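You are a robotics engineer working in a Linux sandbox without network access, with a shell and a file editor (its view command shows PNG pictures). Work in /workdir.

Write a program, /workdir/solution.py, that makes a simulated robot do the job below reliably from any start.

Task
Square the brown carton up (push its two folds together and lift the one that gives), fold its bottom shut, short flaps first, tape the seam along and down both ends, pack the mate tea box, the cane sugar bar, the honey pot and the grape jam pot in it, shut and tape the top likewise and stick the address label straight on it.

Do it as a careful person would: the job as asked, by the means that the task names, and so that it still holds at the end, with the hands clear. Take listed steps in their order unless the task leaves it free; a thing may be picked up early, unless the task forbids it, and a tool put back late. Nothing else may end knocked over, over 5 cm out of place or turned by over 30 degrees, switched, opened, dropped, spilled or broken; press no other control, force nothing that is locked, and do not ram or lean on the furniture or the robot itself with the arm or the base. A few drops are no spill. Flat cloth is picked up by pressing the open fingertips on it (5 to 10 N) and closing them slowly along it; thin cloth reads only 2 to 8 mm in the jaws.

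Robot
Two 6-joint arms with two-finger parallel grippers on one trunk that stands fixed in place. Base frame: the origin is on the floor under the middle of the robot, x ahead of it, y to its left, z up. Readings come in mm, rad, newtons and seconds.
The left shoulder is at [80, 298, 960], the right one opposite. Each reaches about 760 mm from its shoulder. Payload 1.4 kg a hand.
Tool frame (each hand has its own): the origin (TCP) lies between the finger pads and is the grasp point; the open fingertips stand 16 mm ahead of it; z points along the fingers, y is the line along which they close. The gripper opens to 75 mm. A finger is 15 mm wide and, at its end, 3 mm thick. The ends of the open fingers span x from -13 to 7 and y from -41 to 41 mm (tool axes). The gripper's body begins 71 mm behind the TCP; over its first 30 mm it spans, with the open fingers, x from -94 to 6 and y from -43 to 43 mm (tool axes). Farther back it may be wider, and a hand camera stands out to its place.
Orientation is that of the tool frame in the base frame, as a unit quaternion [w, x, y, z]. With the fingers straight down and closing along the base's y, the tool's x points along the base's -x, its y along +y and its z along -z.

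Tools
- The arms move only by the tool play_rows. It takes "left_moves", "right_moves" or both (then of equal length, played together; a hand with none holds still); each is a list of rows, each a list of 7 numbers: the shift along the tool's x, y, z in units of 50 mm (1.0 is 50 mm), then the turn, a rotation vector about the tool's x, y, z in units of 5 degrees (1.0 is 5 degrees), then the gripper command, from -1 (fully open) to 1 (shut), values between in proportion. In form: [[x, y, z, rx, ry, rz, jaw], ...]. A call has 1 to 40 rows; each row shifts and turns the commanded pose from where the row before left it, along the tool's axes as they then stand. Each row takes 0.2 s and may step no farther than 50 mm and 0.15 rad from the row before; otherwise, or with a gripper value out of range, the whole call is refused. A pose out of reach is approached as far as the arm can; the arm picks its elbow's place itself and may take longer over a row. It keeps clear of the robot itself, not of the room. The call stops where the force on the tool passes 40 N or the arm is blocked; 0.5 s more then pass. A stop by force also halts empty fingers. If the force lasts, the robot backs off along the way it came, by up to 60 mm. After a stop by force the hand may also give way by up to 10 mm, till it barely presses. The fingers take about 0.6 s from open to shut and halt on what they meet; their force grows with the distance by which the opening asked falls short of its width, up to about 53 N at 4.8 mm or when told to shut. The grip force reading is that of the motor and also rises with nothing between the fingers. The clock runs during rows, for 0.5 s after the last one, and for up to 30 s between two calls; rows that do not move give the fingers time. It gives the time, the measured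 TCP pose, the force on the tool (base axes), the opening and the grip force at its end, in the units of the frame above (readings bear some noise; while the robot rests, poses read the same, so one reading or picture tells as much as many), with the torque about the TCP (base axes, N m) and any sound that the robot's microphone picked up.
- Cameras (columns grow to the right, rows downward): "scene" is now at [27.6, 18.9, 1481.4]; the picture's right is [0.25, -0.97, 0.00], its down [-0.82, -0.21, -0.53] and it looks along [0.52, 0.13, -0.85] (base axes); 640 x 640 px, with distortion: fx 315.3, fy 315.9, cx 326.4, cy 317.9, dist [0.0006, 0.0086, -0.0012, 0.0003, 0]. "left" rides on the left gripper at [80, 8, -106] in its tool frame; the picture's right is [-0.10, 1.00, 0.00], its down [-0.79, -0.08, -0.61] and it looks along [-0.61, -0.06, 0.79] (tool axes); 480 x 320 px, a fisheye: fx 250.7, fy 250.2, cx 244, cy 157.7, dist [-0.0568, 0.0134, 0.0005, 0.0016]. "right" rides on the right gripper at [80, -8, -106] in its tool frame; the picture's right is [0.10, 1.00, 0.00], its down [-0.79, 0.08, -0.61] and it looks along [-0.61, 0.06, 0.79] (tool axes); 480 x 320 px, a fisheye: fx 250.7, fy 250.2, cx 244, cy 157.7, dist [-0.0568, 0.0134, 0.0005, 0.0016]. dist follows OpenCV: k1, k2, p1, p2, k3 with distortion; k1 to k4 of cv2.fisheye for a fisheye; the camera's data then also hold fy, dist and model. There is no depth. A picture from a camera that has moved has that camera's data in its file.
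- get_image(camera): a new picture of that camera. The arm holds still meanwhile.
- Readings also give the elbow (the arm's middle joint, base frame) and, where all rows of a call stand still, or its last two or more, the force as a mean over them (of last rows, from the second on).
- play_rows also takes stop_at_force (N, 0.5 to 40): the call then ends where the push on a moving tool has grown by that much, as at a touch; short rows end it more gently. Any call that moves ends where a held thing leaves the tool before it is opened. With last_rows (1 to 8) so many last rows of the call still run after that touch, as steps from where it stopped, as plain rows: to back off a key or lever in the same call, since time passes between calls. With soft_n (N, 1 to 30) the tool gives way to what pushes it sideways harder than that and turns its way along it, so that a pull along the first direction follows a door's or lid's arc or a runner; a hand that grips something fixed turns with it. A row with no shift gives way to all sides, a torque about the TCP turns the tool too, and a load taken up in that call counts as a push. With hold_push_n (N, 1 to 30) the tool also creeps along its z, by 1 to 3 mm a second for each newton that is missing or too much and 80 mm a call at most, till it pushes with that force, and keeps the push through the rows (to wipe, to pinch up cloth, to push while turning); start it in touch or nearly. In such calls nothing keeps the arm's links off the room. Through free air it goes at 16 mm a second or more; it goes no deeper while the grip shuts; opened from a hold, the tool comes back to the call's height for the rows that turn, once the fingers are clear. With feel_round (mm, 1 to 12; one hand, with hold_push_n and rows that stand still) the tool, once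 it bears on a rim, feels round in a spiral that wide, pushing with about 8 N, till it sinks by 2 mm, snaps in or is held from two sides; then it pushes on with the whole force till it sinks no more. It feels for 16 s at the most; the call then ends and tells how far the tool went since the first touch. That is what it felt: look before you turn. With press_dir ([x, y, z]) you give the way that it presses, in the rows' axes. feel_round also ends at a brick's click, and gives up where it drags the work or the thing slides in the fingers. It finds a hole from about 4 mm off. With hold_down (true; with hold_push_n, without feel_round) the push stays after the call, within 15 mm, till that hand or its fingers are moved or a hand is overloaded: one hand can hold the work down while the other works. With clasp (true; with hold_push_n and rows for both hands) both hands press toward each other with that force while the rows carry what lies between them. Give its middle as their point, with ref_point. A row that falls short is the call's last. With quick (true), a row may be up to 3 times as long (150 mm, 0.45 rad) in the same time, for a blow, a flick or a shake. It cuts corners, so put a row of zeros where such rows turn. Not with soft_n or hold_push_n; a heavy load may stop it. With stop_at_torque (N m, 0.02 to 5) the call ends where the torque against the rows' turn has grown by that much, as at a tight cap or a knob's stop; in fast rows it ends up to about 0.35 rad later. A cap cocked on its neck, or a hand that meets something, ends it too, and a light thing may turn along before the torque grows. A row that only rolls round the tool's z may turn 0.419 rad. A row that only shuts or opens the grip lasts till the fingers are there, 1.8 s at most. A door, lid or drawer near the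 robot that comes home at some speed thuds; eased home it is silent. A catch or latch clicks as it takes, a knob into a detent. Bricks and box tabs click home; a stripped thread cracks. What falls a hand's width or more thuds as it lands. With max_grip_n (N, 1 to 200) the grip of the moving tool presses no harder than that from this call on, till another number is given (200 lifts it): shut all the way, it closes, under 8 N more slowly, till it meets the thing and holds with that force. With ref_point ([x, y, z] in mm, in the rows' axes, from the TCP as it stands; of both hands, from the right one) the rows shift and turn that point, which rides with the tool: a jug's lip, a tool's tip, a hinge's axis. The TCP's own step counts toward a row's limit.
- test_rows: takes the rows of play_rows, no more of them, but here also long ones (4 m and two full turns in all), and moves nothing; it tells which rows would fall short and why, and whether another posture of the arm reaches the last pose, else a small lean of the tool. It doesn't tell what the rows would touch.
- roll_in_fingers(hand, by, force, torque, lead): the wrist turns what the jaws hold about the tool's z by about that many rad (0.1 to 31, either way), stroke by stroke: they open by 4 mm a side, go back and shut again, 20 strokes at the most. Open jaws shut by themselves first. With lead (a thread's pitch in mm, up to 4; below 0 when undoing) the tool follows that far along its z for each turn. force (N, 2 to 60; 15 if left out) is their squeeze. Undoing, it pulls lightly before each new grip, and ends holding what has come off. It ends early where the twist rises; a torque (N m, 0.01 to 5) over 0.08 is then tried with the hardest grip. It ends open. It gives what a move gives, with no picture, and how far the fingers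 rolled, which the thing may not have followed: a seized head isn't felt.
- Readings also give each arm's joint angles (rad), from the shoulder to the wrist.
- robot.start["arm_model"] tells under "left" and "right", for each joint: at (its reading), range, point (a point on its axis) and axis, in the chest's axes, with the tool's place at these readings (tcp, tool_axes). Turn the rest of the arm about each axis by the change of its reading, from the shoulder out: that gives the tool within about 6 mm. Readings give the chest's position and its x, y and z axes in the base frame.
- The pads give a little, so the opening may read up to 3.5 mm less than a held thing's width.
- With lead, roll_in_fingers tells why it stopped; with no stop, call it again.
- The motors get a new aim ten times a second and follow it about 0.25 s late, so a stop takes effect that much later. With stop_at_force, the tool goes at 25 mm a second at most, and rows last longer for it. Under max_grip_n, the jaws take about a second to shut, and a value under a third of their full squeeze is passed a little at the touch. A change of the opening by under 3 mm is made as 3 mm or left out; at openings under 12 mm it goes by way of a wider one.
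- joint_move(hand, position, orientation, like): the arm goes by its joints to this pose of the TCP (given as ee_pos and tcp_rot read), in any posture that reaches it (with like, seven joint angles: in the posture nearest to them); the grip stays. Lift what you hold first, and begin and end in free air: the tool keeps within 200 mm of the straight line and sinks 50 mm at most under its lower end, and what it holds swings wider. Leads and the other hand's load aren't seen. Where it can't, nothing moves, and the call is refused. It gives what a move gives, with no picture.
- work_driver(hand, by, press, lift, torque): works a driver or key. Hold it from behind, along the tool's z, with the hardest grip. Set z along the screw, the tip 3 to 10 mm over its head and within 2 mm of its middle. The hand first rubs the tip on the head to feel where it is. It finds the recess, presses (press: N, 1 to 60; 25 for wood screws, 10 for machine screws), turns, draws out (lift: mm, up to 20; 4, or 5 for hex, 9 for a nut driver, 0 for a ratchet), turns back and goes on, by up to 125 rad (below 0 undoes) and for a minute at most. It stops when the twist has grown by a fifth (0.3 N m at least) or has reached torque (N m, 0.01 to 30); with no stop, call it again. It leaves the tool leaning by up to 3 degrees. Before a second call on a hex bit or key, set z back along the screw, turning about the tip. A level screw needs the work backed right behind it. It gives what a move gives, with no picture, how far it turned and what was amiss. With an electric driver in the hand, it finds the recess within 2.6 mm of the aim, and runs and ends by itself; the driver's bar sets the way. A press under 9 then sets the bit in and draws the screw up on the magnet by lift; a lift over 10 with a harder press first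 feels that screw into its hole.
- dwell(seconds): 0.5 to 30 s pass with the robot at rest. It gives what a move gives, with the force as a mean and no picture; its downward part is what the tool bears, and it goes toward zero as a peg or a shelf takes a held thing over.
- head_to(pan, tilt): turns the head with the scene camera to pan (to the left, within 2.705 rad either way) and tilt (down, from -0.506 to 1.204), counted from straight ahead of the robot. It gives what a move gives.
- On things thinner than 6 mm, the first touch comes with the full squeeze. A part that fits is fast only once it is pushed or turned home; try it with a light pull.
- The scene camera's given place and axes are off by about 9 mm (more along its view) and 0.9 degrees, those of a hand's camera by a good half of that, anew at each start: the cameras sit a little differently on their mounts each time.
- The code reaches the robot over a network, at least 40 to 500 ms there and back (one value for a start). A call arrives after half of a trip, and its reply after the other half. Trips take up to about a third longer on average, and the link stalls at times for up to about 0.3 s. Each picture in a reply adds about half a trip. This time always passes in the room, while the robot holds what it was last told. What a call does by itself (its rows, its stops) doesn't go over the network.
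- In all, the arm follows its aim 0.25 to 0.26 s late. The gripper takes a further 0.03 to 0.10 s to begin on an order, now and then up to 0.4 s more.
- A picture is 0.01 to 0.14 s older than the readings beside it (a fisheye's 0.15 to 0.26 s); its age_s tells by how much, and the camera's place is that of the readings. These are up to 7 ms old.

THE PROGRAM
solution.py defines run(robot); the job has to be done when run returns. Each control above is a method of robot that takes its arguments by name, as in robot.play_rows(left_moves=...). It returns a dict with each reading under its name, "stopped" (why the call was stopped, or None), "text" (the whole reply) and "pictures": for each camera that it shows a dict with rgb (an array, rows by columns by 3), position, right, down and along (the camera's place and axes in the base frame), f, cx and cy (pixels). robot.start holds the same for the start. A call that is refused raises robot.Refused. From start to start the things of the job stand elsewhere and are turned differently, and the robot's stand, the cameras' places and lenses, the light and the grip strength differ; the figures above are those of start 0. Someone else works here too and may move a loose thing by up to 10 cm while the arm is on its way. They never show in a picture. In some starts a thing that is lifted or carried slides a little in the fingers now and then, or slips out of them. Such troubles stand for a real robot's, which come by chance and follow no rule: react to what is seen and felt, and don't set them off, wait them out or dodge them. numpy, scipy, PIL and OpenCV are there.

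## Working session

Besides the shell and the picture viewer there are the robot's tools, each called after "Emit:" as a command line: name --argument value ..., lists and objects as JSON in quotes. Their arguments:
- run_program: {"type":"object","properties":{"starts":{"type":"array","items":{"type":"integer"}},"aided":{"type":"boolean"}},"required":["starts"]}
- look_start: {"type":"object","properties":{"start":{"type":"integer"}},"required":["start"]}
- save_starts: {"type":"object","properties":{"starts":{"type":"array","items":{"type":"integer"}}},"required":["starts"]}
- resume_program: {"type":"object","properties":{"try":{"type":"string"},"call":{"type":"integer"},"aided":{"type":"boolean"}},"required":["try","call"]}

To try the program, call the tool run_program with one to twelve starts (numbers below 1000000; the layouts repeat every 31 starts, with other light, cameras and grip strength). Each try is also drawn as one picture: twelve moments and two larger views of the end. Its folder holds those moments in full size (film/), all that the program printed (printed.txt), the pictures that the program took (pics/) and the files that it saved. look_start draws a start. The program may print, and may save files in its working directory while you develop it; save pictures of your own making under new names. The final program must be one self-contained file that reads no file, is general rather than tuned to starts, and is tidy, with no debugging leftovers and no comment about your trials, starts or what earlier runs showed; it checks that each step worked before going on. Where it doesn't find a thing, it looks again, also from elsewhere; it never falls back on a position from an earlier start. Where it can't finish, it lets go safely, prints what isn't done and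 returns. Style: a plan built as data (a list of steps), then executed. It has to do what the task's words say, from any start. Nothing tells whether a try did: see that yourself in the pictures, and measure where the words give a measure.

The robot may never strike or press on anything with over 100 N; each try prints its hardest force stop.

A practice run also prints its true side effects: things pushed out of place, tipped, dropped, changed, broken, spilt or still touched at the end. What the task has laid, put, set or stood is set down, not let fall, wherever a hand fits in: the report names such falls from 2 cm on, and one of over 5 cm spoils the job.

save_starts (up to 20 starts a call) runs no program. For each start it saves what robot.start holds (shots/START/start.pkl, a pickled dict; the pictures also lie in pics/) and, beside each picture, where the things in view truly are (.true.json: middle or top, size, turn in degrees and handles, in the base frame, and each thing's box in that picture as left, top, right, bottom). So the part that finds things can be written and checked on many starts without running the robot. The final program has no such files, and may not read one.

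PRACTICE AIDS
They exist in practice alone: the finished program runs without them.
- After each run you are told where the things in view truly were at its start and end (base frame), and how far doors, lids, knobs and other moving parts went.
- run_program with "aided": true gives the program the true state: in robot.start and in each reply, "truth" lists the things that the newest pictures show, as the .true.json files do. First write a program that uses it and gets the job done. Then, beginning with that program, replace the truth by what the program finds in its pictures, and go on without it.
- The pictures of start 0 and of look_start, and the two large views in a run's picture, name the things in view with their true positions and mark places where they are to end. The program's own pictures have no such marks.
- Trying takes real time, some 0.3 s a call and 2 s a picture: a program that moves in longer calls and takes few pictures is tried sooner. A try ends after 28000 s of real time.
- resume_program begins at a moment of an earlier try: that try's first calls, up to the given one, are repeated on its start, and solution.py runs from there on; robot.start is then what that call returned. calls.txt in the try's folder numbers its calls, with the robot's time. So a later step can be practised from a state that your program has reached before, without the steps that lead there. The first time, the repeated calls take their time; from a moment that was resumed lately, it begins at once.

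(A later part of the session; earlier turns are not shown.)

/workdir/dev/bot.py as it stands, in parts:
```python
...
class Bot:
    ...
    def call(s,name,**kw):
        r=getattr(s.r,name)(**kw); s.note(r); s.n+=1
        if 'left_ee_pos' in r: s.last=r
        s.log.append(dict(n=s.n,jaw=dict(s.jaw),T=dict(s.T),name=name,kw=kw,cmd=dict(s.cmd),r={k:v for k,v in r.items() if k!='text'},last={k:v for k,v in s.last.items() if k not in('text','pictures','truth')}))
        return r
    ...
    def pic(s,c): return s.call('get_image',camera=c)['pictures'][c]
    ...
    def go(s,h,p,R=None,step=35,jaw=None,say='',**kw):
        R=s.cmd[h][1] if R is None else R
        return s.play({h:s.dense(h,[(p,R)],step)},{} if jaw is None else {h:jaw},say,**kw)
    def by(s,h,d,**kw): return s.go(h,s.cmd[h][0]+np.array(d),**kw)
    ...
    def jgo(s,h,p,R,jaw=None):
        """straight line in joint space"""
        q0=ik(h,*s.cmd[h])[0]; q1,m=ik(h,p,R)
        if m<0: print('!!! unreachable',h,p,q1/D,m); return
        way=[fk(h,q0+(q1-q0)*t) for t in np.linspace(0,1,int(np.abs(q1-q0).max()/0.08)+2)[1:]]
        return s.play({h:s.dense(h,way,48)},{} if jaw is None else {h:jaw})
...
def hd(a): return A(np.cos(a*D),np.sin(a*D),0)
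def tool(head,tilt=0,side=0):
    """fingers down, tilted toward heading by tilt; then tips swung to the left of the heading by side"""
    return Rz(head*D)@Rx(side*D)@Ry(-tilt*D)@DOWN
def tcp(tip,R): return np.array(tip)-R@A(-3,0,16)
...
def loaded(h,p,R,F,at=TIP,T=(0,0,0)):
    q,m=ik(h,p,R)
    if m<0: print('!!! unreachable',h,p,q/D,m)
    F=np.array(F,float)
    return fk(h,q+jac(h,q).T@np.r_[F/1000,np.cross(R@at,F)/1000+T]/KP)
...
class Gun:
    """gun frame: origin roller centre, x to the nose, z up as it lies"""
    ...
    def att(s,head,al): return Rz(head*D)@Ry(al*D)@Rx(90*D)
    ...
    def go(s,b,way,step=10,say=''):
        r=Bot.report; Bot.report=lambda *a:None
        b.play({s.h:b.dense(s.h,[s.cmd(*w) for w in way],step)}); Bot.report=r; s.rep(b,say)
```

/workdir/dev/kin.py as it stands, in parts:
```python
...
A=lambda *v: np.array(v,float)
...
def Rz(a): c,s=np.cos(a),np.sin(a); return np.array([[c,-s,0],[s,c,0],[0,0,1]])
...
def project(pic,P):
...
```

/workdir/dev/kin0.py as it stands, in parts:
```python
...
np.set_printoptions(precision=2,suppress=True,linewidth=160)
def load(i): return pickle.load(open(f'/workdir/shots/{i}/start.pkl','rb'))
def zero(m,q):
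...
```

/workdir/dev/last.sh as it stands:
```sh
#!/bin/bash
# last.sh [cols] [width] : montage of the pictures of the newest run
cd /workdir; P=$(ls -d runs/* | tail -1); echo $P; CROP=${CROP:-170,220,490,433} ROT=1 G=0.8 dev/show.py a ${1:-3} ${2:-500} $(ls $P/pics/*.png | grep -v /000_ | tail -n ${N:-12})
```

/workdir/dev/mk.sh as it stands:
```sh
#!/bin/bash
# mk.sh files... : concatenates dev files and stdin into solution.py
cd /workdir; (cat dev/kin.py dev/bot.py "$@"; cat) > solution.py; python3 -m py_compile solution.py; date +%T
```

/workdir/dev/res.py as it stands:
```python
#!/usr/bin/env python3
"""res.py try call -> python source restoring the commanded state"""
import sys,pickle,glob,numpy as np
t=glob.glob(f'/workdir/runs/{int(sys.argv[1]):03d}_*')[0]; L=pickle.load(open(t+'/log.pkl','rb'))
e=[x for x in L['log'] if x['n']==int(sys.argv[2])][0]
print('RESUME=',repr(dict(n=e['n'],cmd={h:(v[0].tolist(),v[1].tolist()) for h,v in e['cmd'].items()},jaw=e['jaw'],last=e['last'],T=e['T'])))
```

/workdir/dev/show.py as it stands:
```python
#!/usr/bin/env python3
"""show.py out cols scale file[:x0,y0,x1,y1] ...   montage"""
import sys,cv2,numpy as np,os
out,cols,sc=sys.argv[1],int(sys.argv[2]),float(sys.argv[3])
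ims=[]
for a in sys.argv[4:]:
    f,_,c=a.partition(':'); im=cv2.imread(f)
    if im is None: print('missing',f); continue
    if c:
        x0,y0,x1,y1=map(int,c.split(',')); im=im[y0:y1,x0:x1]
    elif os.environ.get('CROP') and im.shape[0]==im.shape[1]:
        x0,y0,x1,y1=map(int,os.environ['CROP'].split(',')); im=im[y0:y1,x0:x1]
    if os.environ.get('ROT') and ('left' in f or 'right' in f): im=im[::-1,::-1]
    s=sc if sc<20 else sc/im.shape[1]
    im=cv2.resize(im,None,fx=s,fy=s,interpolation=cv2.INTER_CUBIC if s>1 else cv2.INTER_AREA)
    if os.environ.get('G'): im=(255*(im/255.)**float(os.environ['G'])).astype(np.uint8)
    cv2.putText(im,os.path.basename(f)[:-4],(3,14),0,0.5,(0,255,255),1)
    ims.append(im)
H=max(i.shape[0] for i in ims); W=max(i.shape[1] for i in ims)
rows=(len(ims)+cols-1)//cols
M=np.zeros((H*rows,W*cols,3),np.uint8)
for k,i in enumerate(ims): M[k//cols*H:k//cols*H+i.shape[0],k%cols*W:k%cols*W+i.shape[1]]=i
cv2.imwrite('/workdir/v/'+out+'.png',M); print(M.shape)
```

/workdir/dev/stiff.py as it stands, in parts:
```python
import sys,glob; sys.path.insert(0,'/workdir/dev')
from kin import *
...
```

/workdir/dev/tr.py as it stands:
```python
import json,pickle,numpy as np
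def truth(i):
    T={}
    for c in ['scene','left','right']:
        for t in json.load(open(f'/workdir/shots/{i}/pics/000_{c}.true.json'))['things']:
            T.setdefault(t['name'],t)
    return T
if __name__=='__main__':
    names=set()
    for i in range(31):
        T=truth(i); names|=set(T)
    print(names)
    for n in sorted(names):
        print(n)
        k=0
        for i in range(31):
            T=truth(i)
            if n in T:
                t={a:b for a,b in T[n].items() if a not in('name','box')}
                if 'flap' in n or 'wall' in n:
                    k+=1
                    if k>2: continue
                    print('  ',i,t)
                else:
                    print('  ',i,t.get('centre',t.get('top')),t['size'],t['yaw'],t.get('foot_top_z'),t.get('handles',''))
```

Emit:
resume_program --try "012_start17" --call 9 --aided true

```text
start 17: the program ran to its end; ended at 42 s after 17 calls; force stops 0; side effects: farm carton left is still touched; farm gun is still touched; picture: runs/014_start17/film.png
truly, at the start (base frame, mm): brown carton middle [502.0, 126.0, 742.0], turned -73.0 degrees; mate tea box middle [474.0, 324.0, 761.0], turned -43.0 degrees; brown carton inside top [460.0, 113.0, 818.0], turned -73.0 degrees; cane sugar bar middle [500.0, 505.0, 758.0], turned 80.0 degrees; honey pot middle [414.0, -195.0, 763.0], turned -102.0 degrees; grape jam pot middle [546.0, -199.0, 763.0], turned -103.0 degrees; address label middle [688.0, 361.0, 815.0], turned -68.0 degrees; red tape gun middle [553.0, -316.0, 769.0], turned 2.0 degrees; brown carton right bottom flap middle [475.0, -75.0, 744.0], turned to -0.0 degrees (shut 90.0, open 0.0); brown carton back bottom flap middle [461.0,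 -43.0, 751.0], turned to 0.0 degrees (shut 90.0, open 0.0)
truly, at the end (base frame, mm): brown carton middle [504.0, 126.0, 742.0], turned -73.0 degrees; mate tea box middle [474.0, 324.0, 761.0], turned -43.0 degrees; brown carton inside top [461.0, 113.0, 818.0], turned -73.0 degrees; honey pot middle [414.0, -195.0, 763.0], turned -102.0 degrees; grape jam pot middle [546.0, -199.0, 763.0], turned -103.0 degrees; address label middle [688.0, 361.0, 815.0], turned -68.0 degrees; brown carton left bottom flap middle [412.0, 135.0, 748.0], turned to 0.0 degrees (shut 90.0, open 0.0); brown carton front bottom flap middle [419.0, 100.0, 742.0], turned to 0.1 degrees (shut 90.0, open 0.0); brown carton left wall middle [493.0, 159.0, 748.0], turned to 2.0 degrees (shut 90.0, open 0.0); red tape gun middle [425.0, -50.0, 980.0], turned 13.0 degrees; brown carton left top flap middle [575.0, 184.0, 748.0], turned to 0.0 degrees (shut 90.0, open 0.0); brown carton back bottom flap middle [462.0, -43.0, 751.0], turned to 0.0 degrees (shut 90.0, open 0.0); brown carton back wall middle [547.0, -18.0, 751.0], turned to 178.0 degrees (shut 90.0, open 0.0); brown carton back top flap middle [632.0, 8.0, 751.0], turned to 0.5 degrees (shut 90.0, open 0.0); label feeder middle [712.0, 371.0, 777.0], turned -68.0 degrees
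truly, parts that move: brown carton right bottom flap turns from 90 (shut) to 0 (open) degrees: -0 at the start, -0 to -0 on the way, 0 at the end; brown carton back bottom flap turns from 90 (shut) to 0 (open) degrees: 0 at the start, 0 to 0 on the way, 0 at the end; brown carton back wall turns from 90 (shut) to 0 (open) degrees: 178 at the start, 178 to 178 on the way, 178 at the end; brown carton back top flap turns from 90 (shut) to 0 (open) degrees: 0 at the start, 0 to 0.5 on the way, 0.5 at the end; brown carton front bottom flap turns from 90 (shut) to 0 (open) degrees: 0 at the start, 0 to 0.1 on the way, 0.1 at the end; brown carton left bottom flap turns from 90 (shut) to 0 (open) degrees: 0 at the start, 0 to 0 on the way, 0 at the end; brown carton left wall turns from 90 (shut) to 0 (open) degrees: 2 at the start, 2 to 2 on the way, 2 at the end; brown carton front top flap turns from 90 (shut) to 0 (open) degrees: 0 at the start, 0 to 0 on the way, -0 at the end
#10  r tip [ 486.  -15. 1052.] push [0.8 1.1 4.3] w 21.8
#10  roller [611.   2. 893.] al 44 head 15 lean -1 push [ 0.8  0.9 -1.2] w 21.8
#11  l tip [490. 110. 805.] push [ 1.  -0.6 -2.4] w 0.0
#12  l tip [464. 122. 750.] push [  5.7  -3.  -19.1] w 0.0
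#13  roller [609.   1. 786.] al 45 head 15 lean -1 push [ 0.6  0.6 -1.1] w 21.8
{'name': 'red tape gun', 'centre': [547.0, -18.0, 912.0], 'size': [307.0, 125.0, 58.0], 'yaw': 13.0, 'tilt': 89, 'foot_top_z': [763.0, 1061.0], 'handles': [[467.0, -38.0, 960.0]]}
#15  roller [607.  -1. 768.] al 46 head 15 lean -0 push [ 1.4  1.6 -6.3] w 21.8
#17  roller [581. -10. 769.] al 44 head 15 lean 0 push [ 0.4  0.6 -5.6] w 21.8

#18  roller [547. -17. 768.] al 44 head 15 lean 0 push [-0.5 -0.6 -4.4] w 21.8

#19  roller [512. -28. 768.] al 45 head 15 lean 0 push [ 0.1  0.3 -5.2] w 21.8

#22  roller [505. -28. 803.] al 46 head 15 lean -0 push [ 0.8  0.9 -0.8] w 21.8
#24  roller [487. -32. 854.] al 46 head 15 lean -0 push [ 0.6  0.4 -0.4] w 21.8
['brown carton', 'mate tea box', 'inside', 'cane sugar bar', 'honey pot', 'grape jam pot', 'address label', 'red tape gun', 'right bottom flap', 'back bottom flap', 'back wall', 'back top flap', 'right wall', 'right top flap', 'front bottom flap', 'left bottom flap', 'left wall', 'front top flap', 'left top flap']
```

```bash
cd /workdir; CROP=250,260,460,400 N=6 dev/last.sh 3 560
```

```text
runs/014_start17
(746, 1680, 3)
```

View /workdir/v/a.png

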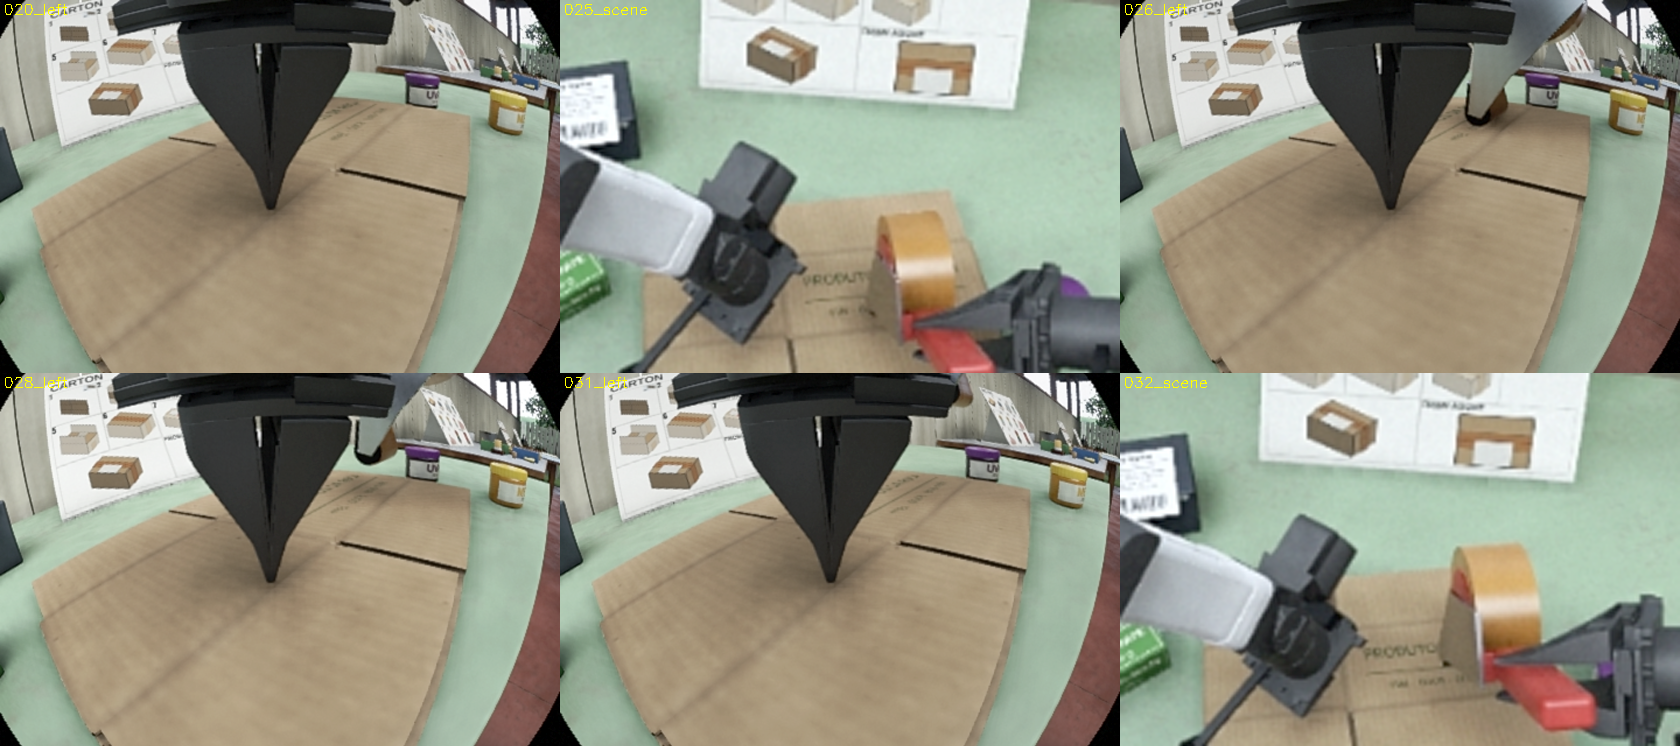

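```bash
cd /workdir; dev/res.py 14 24 > dev/_r.py; dev/mk.sh dev/_r.py <<'EOF'
def main(b):
    g=Gun('right',A(-201,25.5,-18),tool(2,30))
    v=hd(15); p0=A(585,-20,767)
    b.by('left',Z*60); R=tool(-50,30); b.jgo('left',tcp(A(500,120,780),R),R,jaw=1); b.go('left',tcp(A(500,120,748),R),R); b.go('left',*loaded('left',tcp(A(500,120,750),R),R,-Z*8),step=10)
    for al,f in ((45,12),(20,8),(70,10)):
        G=g.att(15,al)
        g.go(b,[(p0+Z*60,G),(p0+Z*5,G)],20)
        g.go(b,[(p0,G,-Z*f)],4); b.call('dwell',seconds=1)
        g.go(b,[(p0-v*70,G,-Z*f)],5)
        g.go(b,[(p0-v*70+Z*35,G)],5); b.pic('left'); b.pic('scene')
        p0=p0+hd(105)*0
EOF
```

```text
04:46:30
```

Emit:
resume_program --try "014_start17" --call 24 --aided true

```text
start 17: the program ran to its end; ended at 99 s after 25 calls; force stops 0; side effects: farm carton left is still touched; farm gun is still touched; picture: runs/015_start17/film.png
truly, at the start (base frame, mm): brown carton middle [502.0, 126.0, 742.0], turned -73.0 degrees; mate tea box middle [474.0, 324.0, 761.0], turned -43.0 degrees; brown carton inside top [460.0, 113.0, 818.0], turned -73.0 degrees; cane sugar bar middle [500.0, 505.0, 758.0], turned 80.0 degrees; honey pot middle [414.0, -195.0, 763.0], turned -102.0 degrees; grape jam pot middle [546.0, -199.0, 763.0], turned -103.0 degrees; address label middle [688.0, 361.0, 815.0], turned -68.0 degrees; red tape gun middle [553.0, -316.0, 769.0], turned 2.0 degrees; brown carton right bottom flap middle [475.0, -75.0, 744.0], turned to -0.0 degrees (shut 90.0, open 0.0); brown carton back bottom flap middle [461.0, -43.0, 751.0], turned to 0.0 degrees (shut 90.0, open 0.0)
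truly, at the end (base frame, mm): mate tea box middle [474.0, 324.0, 761.0], turned -43.0 degrees; brown carton inside top [460.0, 113.0, 818.0], turned -73.0 degrees; honey pot middle [414.0, -195.0, 763.0], turned -102.0 degrees; grape jam pot middle [546.0, -199.0, 763.0], turned -103.0 degrees; address label middle [688.0, 361.0, 815.0], turned -68.0 degrees; brown carton left wall middle [493.0, 160.0, 748.0], turned to 2.0 degrees (shut 90.0, open 0.0); brown carton front bottom flap middle [418.0, 101.0, 742.0], turned to 0.1 degrees (shut 90.0, open 0.0); brown carton left bottom flap middle [411.0, 135.0, 748.0], turned to 0.0 degrees (shut 90.0, open 0.0); red tape gun middle [512.0, -38.0, 941.0], turned 11.0 degrees; brown carton front top flap middle [588.0, 152.0, 742.0], turned to 0.1 degrees (shut 90.0, open 0.0); brown carton left top flap middle [574.0, 185.0, 748.0], turned to 0.0 degrees (shut 90.0, open 0.0); brown carton back wall middle [546.0, -17.0, 751.0], turned to 178.0 degrees (shut 90.0, open 0.0); brown carton back bottom flap middle [461.0, -43.0, 751.0], turned to 0.0 degrees (shut 90.0, open 0.0); brown carton back top flap middle [631.0, 9.0, 751.0], turned to 0.4 degrees (shut 90.0, open 0.0); label feeder middle [712.0, 371.0, 777.0], turned -68.0 degrees; leaflet middle [940.0, 54.0, 873.0], turned -85.0 degrees
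truly, parts that move: brown carton right bottom flap turns from 90 (shut) to 0 (open) degrees: -0 at the start, -0 to -0 on the way, 0 at the end; brown carton back bottom flap turns from 90 (shut) to 0 (open) degrees: 0 at the start, 0 to 0 on the way, 0 at the end; brown carton right wall turns from 90 (shut) to 0 (open) degrees: 2 at the start, 2 to 2 on the way, 2 at the end; brown carton back wall turns from 90 (shut) to 0 (open) degrees: 178 at the start, 178 to 178 on the way, 178 at the end; brown carton back top flap turns from 90 (shut) to 0 (open) degrees: 0 at the start, 0 to 0.5 on the way, 0.4 at the end; brown carton front bottom flap turns from 90 (shut) to 0 (open) degrees: 0 at the start, 0 to 0.1 on the way, 0.1 at the end; brown carton left bottom flap turns from 90 (shut) to 0 (open) degrees: 0 at the start, 0 to 0 on the way, 0 at the end; brown carton left wall turns from 90 (shut) to 0 (open) degrees: 2 at the start, 2 to 2 on the way, 2 at the end
#25  l tip [441. 132. 766.] push [-0.4  0.2  2.5] w 0.0
#26  l tip [499. 120. 780.] push [ 0.1 -0.1 -0.3] w 0.0
#27  l tip [503. 119. 753.] push [ 0.6 -0.5 -1.8] w 0.0
#28  l tip [502. 120. 752.] push [ 0.2 -0.3 -8.4] w 0.0
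#29  roller [584. -18. 778.] al 45 head 15 lean -0 push [ 0.7  0.7 -0.6] w 21.8
#30  roller [576. -24. 761.] al 48 head 14 lean -0 push [  1.    1.1 -12.3] w 21.8
#32  roller [516. -41. 761.] al 46 head 15 lean 1 push [ -0.3  -0.1 -11. ] w 21.8
#33  roller [515. -39. 800.] al 46 head 15 lean -0 push [ 0.3  0.3 -0. ] w 21.8
#36  roller [583. -21. 773.] al 20 head 15 lean 0 push [-0.1  0.2  0.3] w 21.8
#37  roller [580. -20. 761.] al 22 head 15 lean -1 push [ 0.  -0.1 -7.2] w 21.8
#39  roller [518. -39. 761.] al 22 head 14 lean 0 push [-2.7 -2.6 -5.3] w 21.8
#40  roller [516. -39. 799.] al 21 head 15 lean 0 push [-0.3 -0.2  0.9] w 21.8
#43  roller [587. -16. 779.] al 70 head 15 lean -0 push [ 0.5  0.2 -0.7] w 21.8
#44  roller [583. -23. 769.] al 71 head 15 lean 1 push [  0.5   0.8 -10.4] w 21.8
#46  roller [526. -37. 768.] al 69 head 15 lean 1 push [-0.4 -0.4 -9.1] w 21.8
#47  roller [515. -37. 800.] al 71 head 15 lean -0 push [ 0.2 -0.3  0.4] w 21.8
```

```bash
cd /workdir; P=$(ls -d runs/* | tail -1); ROT=1 G=0.8 dev/show.py a 3 520 $(ls $P/pics/*left.png | tail -n 3 | sed 's/$/:60,170,280,320/') $(ls $P/pics/*scene.png | tail -n 3 | sed 's/$/:290,270,450,380/')
```

```text
(716, 1560, 3)
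```

View /workdir/v/a.png

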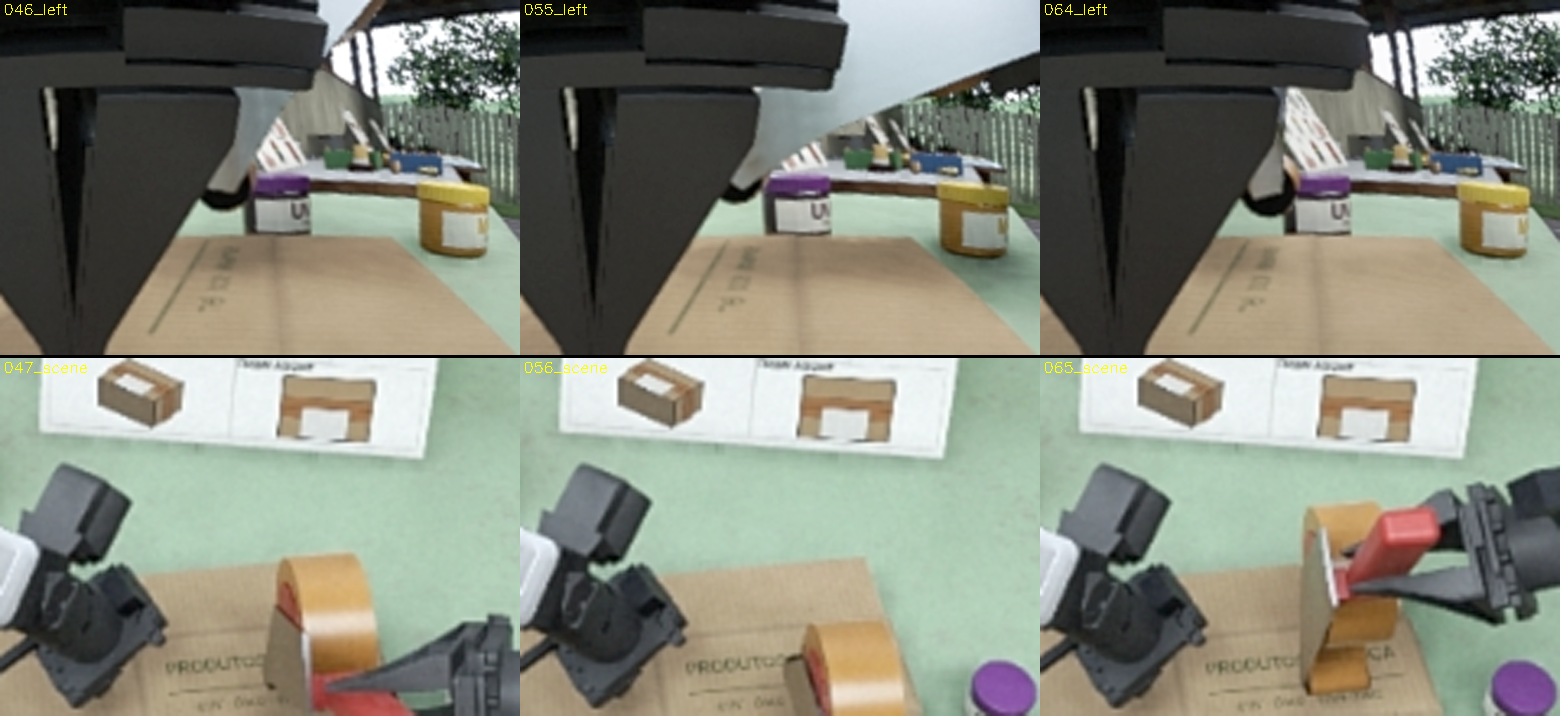

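```bash
cd /workdir; cat > dev/lay.py <<'EOF'
import sys; sys.path.insert(0,'/workdir/dev')
from kin import *
from tr import truth
S=0.2
def topdown(pic,z=740,s=S,x=(150,1050),y=(-750,750)):
    X,Y=np.meshgrid(np.arange(x[1],x[0],-1/s),np.arange(y[1],y[0],-1/s),indexing='ij')
    uv=project(pic,np.column_stack([X.ravel(),Y.ravel(),np.full(X.size,z)])).astype(np.float32).reshape(*X.shape,2)
    return cv2.remap(pic['rgb'],uv[...,0],uv[...,1],cv2.INTER_LINEAR)
def px(p): return (int((750-p[1])*S),int((1050-p[0])*S))
if __name__=='__main__':
  ims=[]
  for i in range(31):
    s=pickle.load(open(f'shots/{i}/start.pkl','rb')); im=topdown(s['pictures']['scene']).copy(); T=truth(i)
    for n,t in T.items():
        if 'size' in t and 'centre' in t and n!='brown carton':
            c=np.array(t['centre']); R=Rz(t['yaw']*D)
            cv2.polylines(im,[np.array([px(c+R@A(a*t['size'][0]/2,b*t['size'][1]/2,0)) for a,b in((1,1),(1,-1),(-1,-1),(-1,1))])],True,(255,255,0))
    t=T['brown carton inside']; R=Rz(t['yaw']*D); c=np.array(t['top'])+R@A(0,44.5,0)
    cv2.polylines(im,[np.array([px(c+R@A(a,b,0)) for a,b in((260,125),(260,-125),(-110,-125),(-110,125))])],True,(0,255,255))
    for x in (300,500,700): cv2.line(im,px((x,15)),px((x,-15)),(255,0,0))
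    cv2.putText(im,str(i),(5,20),0,0.7,(255,255,255),2); ims.append(im)
  while len(ims)%5: ims.append(ims[0]*0)
  cv2.imwrite('v/a.png',np.vstack([np.hstack(ims[k:k+5]) for k in range(0,len(ims),5)])[...,::-1])
EOF
python3 dev/lay.py
```

```text
(no output)
```

View /workdir/v/a.png

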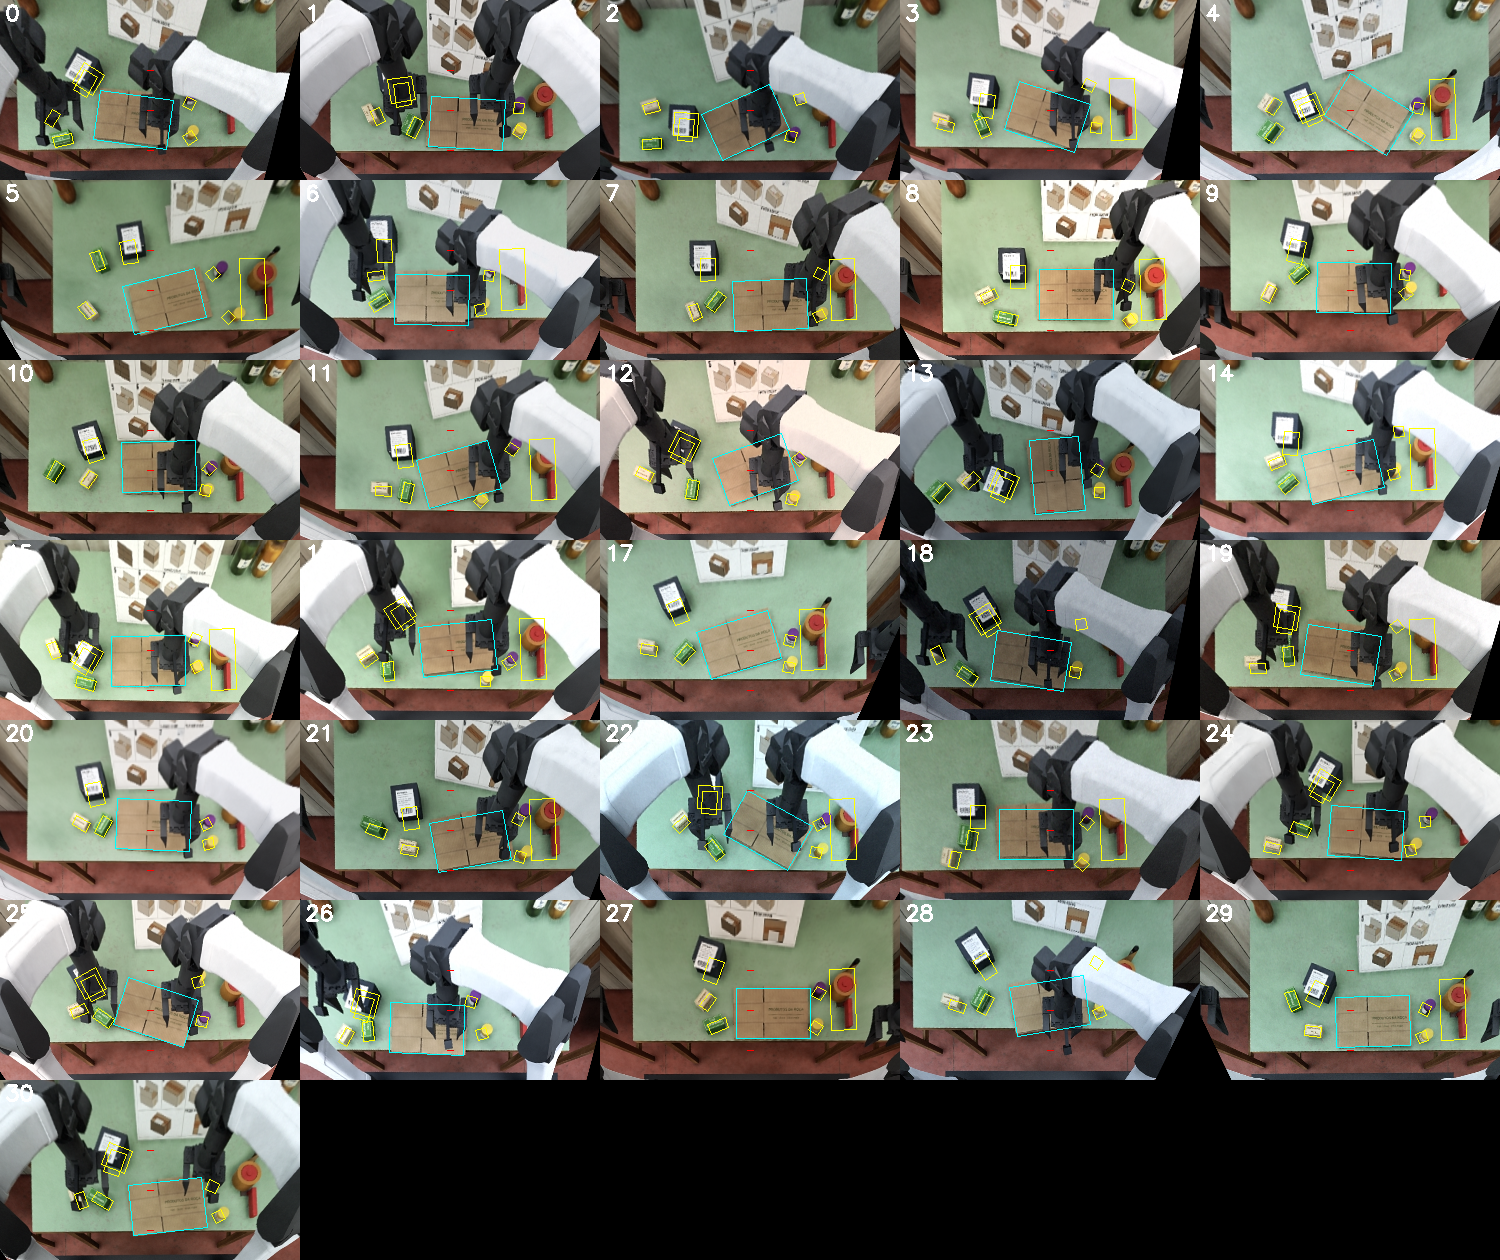

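```bash
cd /workdir; ls; ls dev runs; cat dev/kin.py
```

```text
__pycache__
dev
pics
runs
shots
solution.py
start0
v
dev:
_r.py
base0.py
bot.py
kin.py
kin0.py
last.sh
lay.py
mk.sh
mont.py
res.py
show.py
stiff.py
tr.py

runs:
003_start17
004_start17
005_start17
006_start5
007_start5
008_start5
009_start5
010_start5
011_start5
012_start17
013_start17
014_start17
015_start17
import numpy as np, cv2, pickle, time
from scipy.spatial.transform import Rotation as Ro
np.set_printoptions(precision=1,suppress=True,linewidth=170)
D=np.pi/180
A=lambda *v: np.array(v,float)
def q2R(q): return Ro.from_quat([q[1],q[2],q[3],q[0]]).as_matrix()
def R2q(R):
    q=Ro.from_matrix(R).as_quat(); return [float(q[i]) for i in (3,0,1,2)]
def rv(v): return cv2.Rodrigues(np.asarray(v,float))[0]
def logR(R): return Ro.from_matrix(R).as_rotvec()
def Rx(a): c,s=np.cos(a),np.sin(a); return np.array([[1,0,0],[0,c,-s],[0,s,c]])
def Ry(a): c,s=np.cos(a),np.sin(a); return np.array([[c,0,s],[0,1,0],[-s,0,c]])
def Rz(a): c,s=np.cos(a),np.sin(a); return np.array([[c,-s,0],[s,c,0],[0,0,1]])
def unit(v): v=np.asarray(v,float); return v/np.linalg.norm(v)
def frame(z,y=None,x=None):
    z=unit(z)
    if y is None: y=np.cross(z,x)
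    y=np.asarray(y,float); y=unit(y-z*(y@z)); return np.column_stack([np.cross(y,z),y,z])
DOWN=np.diag([-1.,1,-1])
SIDE={'left':1,'right':-1}
L1,L2,A2=264.,np.hypot(245,60),np.arctan2(60,245)
TOOL0=np.array([[0,0,1.],[0,1,0],[-1,0,0]])
LO=A(-2.58,-1.535,0.035,-1.535,-1.535,-2.059); HI=A(2.58,2.059,3.054,1.535,1.535,2.059)
def joints(h,r):
    s=-SIDE[h]; a=r[h+'_joint angles']
    return A(s*a[0],a[1],a[3],a[4],-s*(a[5]-np.pi/2),s*a[6])
def readings(h,q):
    s=-SIDE[h]; return [float(v) for v in (s*q[0],q[1],0,q[2],q[3],np.pi/2-s*q[4],s*q[5])]
def chain(h,q):
    R=Rz(q[0]); b=A(60,300*SIDE[h],960); sh=b+R@A(20,0,0)
    el=sh+R@Ry(q[1])@A(0,0,264); R2=R@Ry(q[1]+q[2]-np.pi/2)
    w=el+R2@A(245,0,60); R3=R2@Ry(q[3]); c=w+R3@A(74,0,0)
    R4=R3@Rz(q[4]); R5=R4@Rx(q[5]); p=c+R5@A(166.3,0,-44)
    return [b,sh,el,w,c,c],[A(0,0,1),R[:,1],R[:,1],R[:,1],R3[:,2],R4[:,0]],p,R5@TOOL0
def fk(h,q): return chain(h,q)[2:]
def jac(h,q):
    P,X,p,R=chain(h,q)
    return np.array([[*np.cross(x,p-o),*x] for o,x in zip(P,X)]).T
def ik(h,p,R):
    """joint angles and margin (rad; <0: out of reach)"""
    R5=R@TOOL0.T; c=np.asarray(p,float)-R5@A(166.3,0,-44)-A(60,300*SIDE[h],960)
    q0=np.arctan2(c[1],c[0]); M=Rz(-q0)@R5
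    q4=np.arcsin(np.clip(M[1,0],-1,1)); pit=np.arctan2(-M[2,0],M[0,0])
    if pit<-2: pit+=2*np.pi
    N=Rz(-q4)@Ry(-pit)@M; q5=np.arctan2(N[2,1],N[1,1])
    u=np.hypot(c[0],c[1])-20-74*np.cos(pit); v=c[2]+74*np.sin(pit); d=np.hypot(u,v)
    ce=(d*d-L1*L1-L2*L2)/(2*L1*L2); e=np.arccos(np.clip(ce,-1,1))
    q1=np.arctan2(u,v)-np.arctan2(L2*np.sin(e),L1+L2*np.cos(e)); q2=e+A2
    q=A(q0,q1,q2,pit-(q1+q2-np.pi/2),q4,q5)
    m=min((q-LO).min(),(HI-q).min(),(L1+L2-6-d)/100)
    return q,m
def project(pic,P):
    P=np.atleast_2d(np.asarray(P,float))-pic['position']
    x,y,z=P@pic['right'],P@pic['down'],P@pic['along']; k=pic['dist']
    if pic['model']=='fisheye':
        r=np.hypot(x,y)+1e-9; t=np.arctan2(r,z); t2=t*t
        s=t*(1+t2*(k[0]+t2*(k[1]+t2*(k[2]+t2*k[3]))))/r; a,b=x*s,y*s
    else:
        x,y=x/z,y/z; r2=x*x+y*y; s=1+r2*(k[0]+r2*(k[1]+r2*k[4]))
        a=x*s+2*k[2]*x*y+k[3]*(r2+2*x*x); b=y*s+k[2]*(r2+2*y*y)+2*k[3]*x*y
    return np.column_stack([pic['f']*a+pic['cx'],pic['fy']*b+pic['cy']])
def rays(pic,uv):
    uv=np.atleast_2d(np.asarray(uv,float)); k=pic['dist']
    a,b=(uv[:,0]-pic['cx'])/pic['f'],(uv[:,1]-pic['cy'])/pic['fy']
    if pic['model']=='fisheye':
        r=np.hypot(a,b)+1e-9; t=r.copy()
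        for _ in range(12): t2=t*t; t=r/(1+t2*(k[0]+t2*(k[1]+t2*(k[2]+t2*k[3]))))
        d=np.column_stack([a/r*np.sin(t),b/r*np.sin(t),np.cos(t)])
    else:
        x,y=a.copy(),b.copy()
        for _ in range(10):
            r2=x*x+y*y; s=1+r2*(k[0]+r2*(k[1]+r2*k[4]))
            x,y=(a-2*k[2]*x*y-k[3]*(r2+2*x*x))/s,(b-k[2]*(r2+2*y*y)-2*k[3]*x*y)/s
        d=np.column_stack([x,y,np.ones_like(x)]); d/=np.linalg.norm(d,axis=1)[:,None]
    return d@np.array([pic['right'],pic['down'],pic['along']])
def on_plane(pic,uv,z):
    d=rays(pic,uv); return pic['position']+d*((z-pic['position'][2])/d[:,2])[:,None]
```

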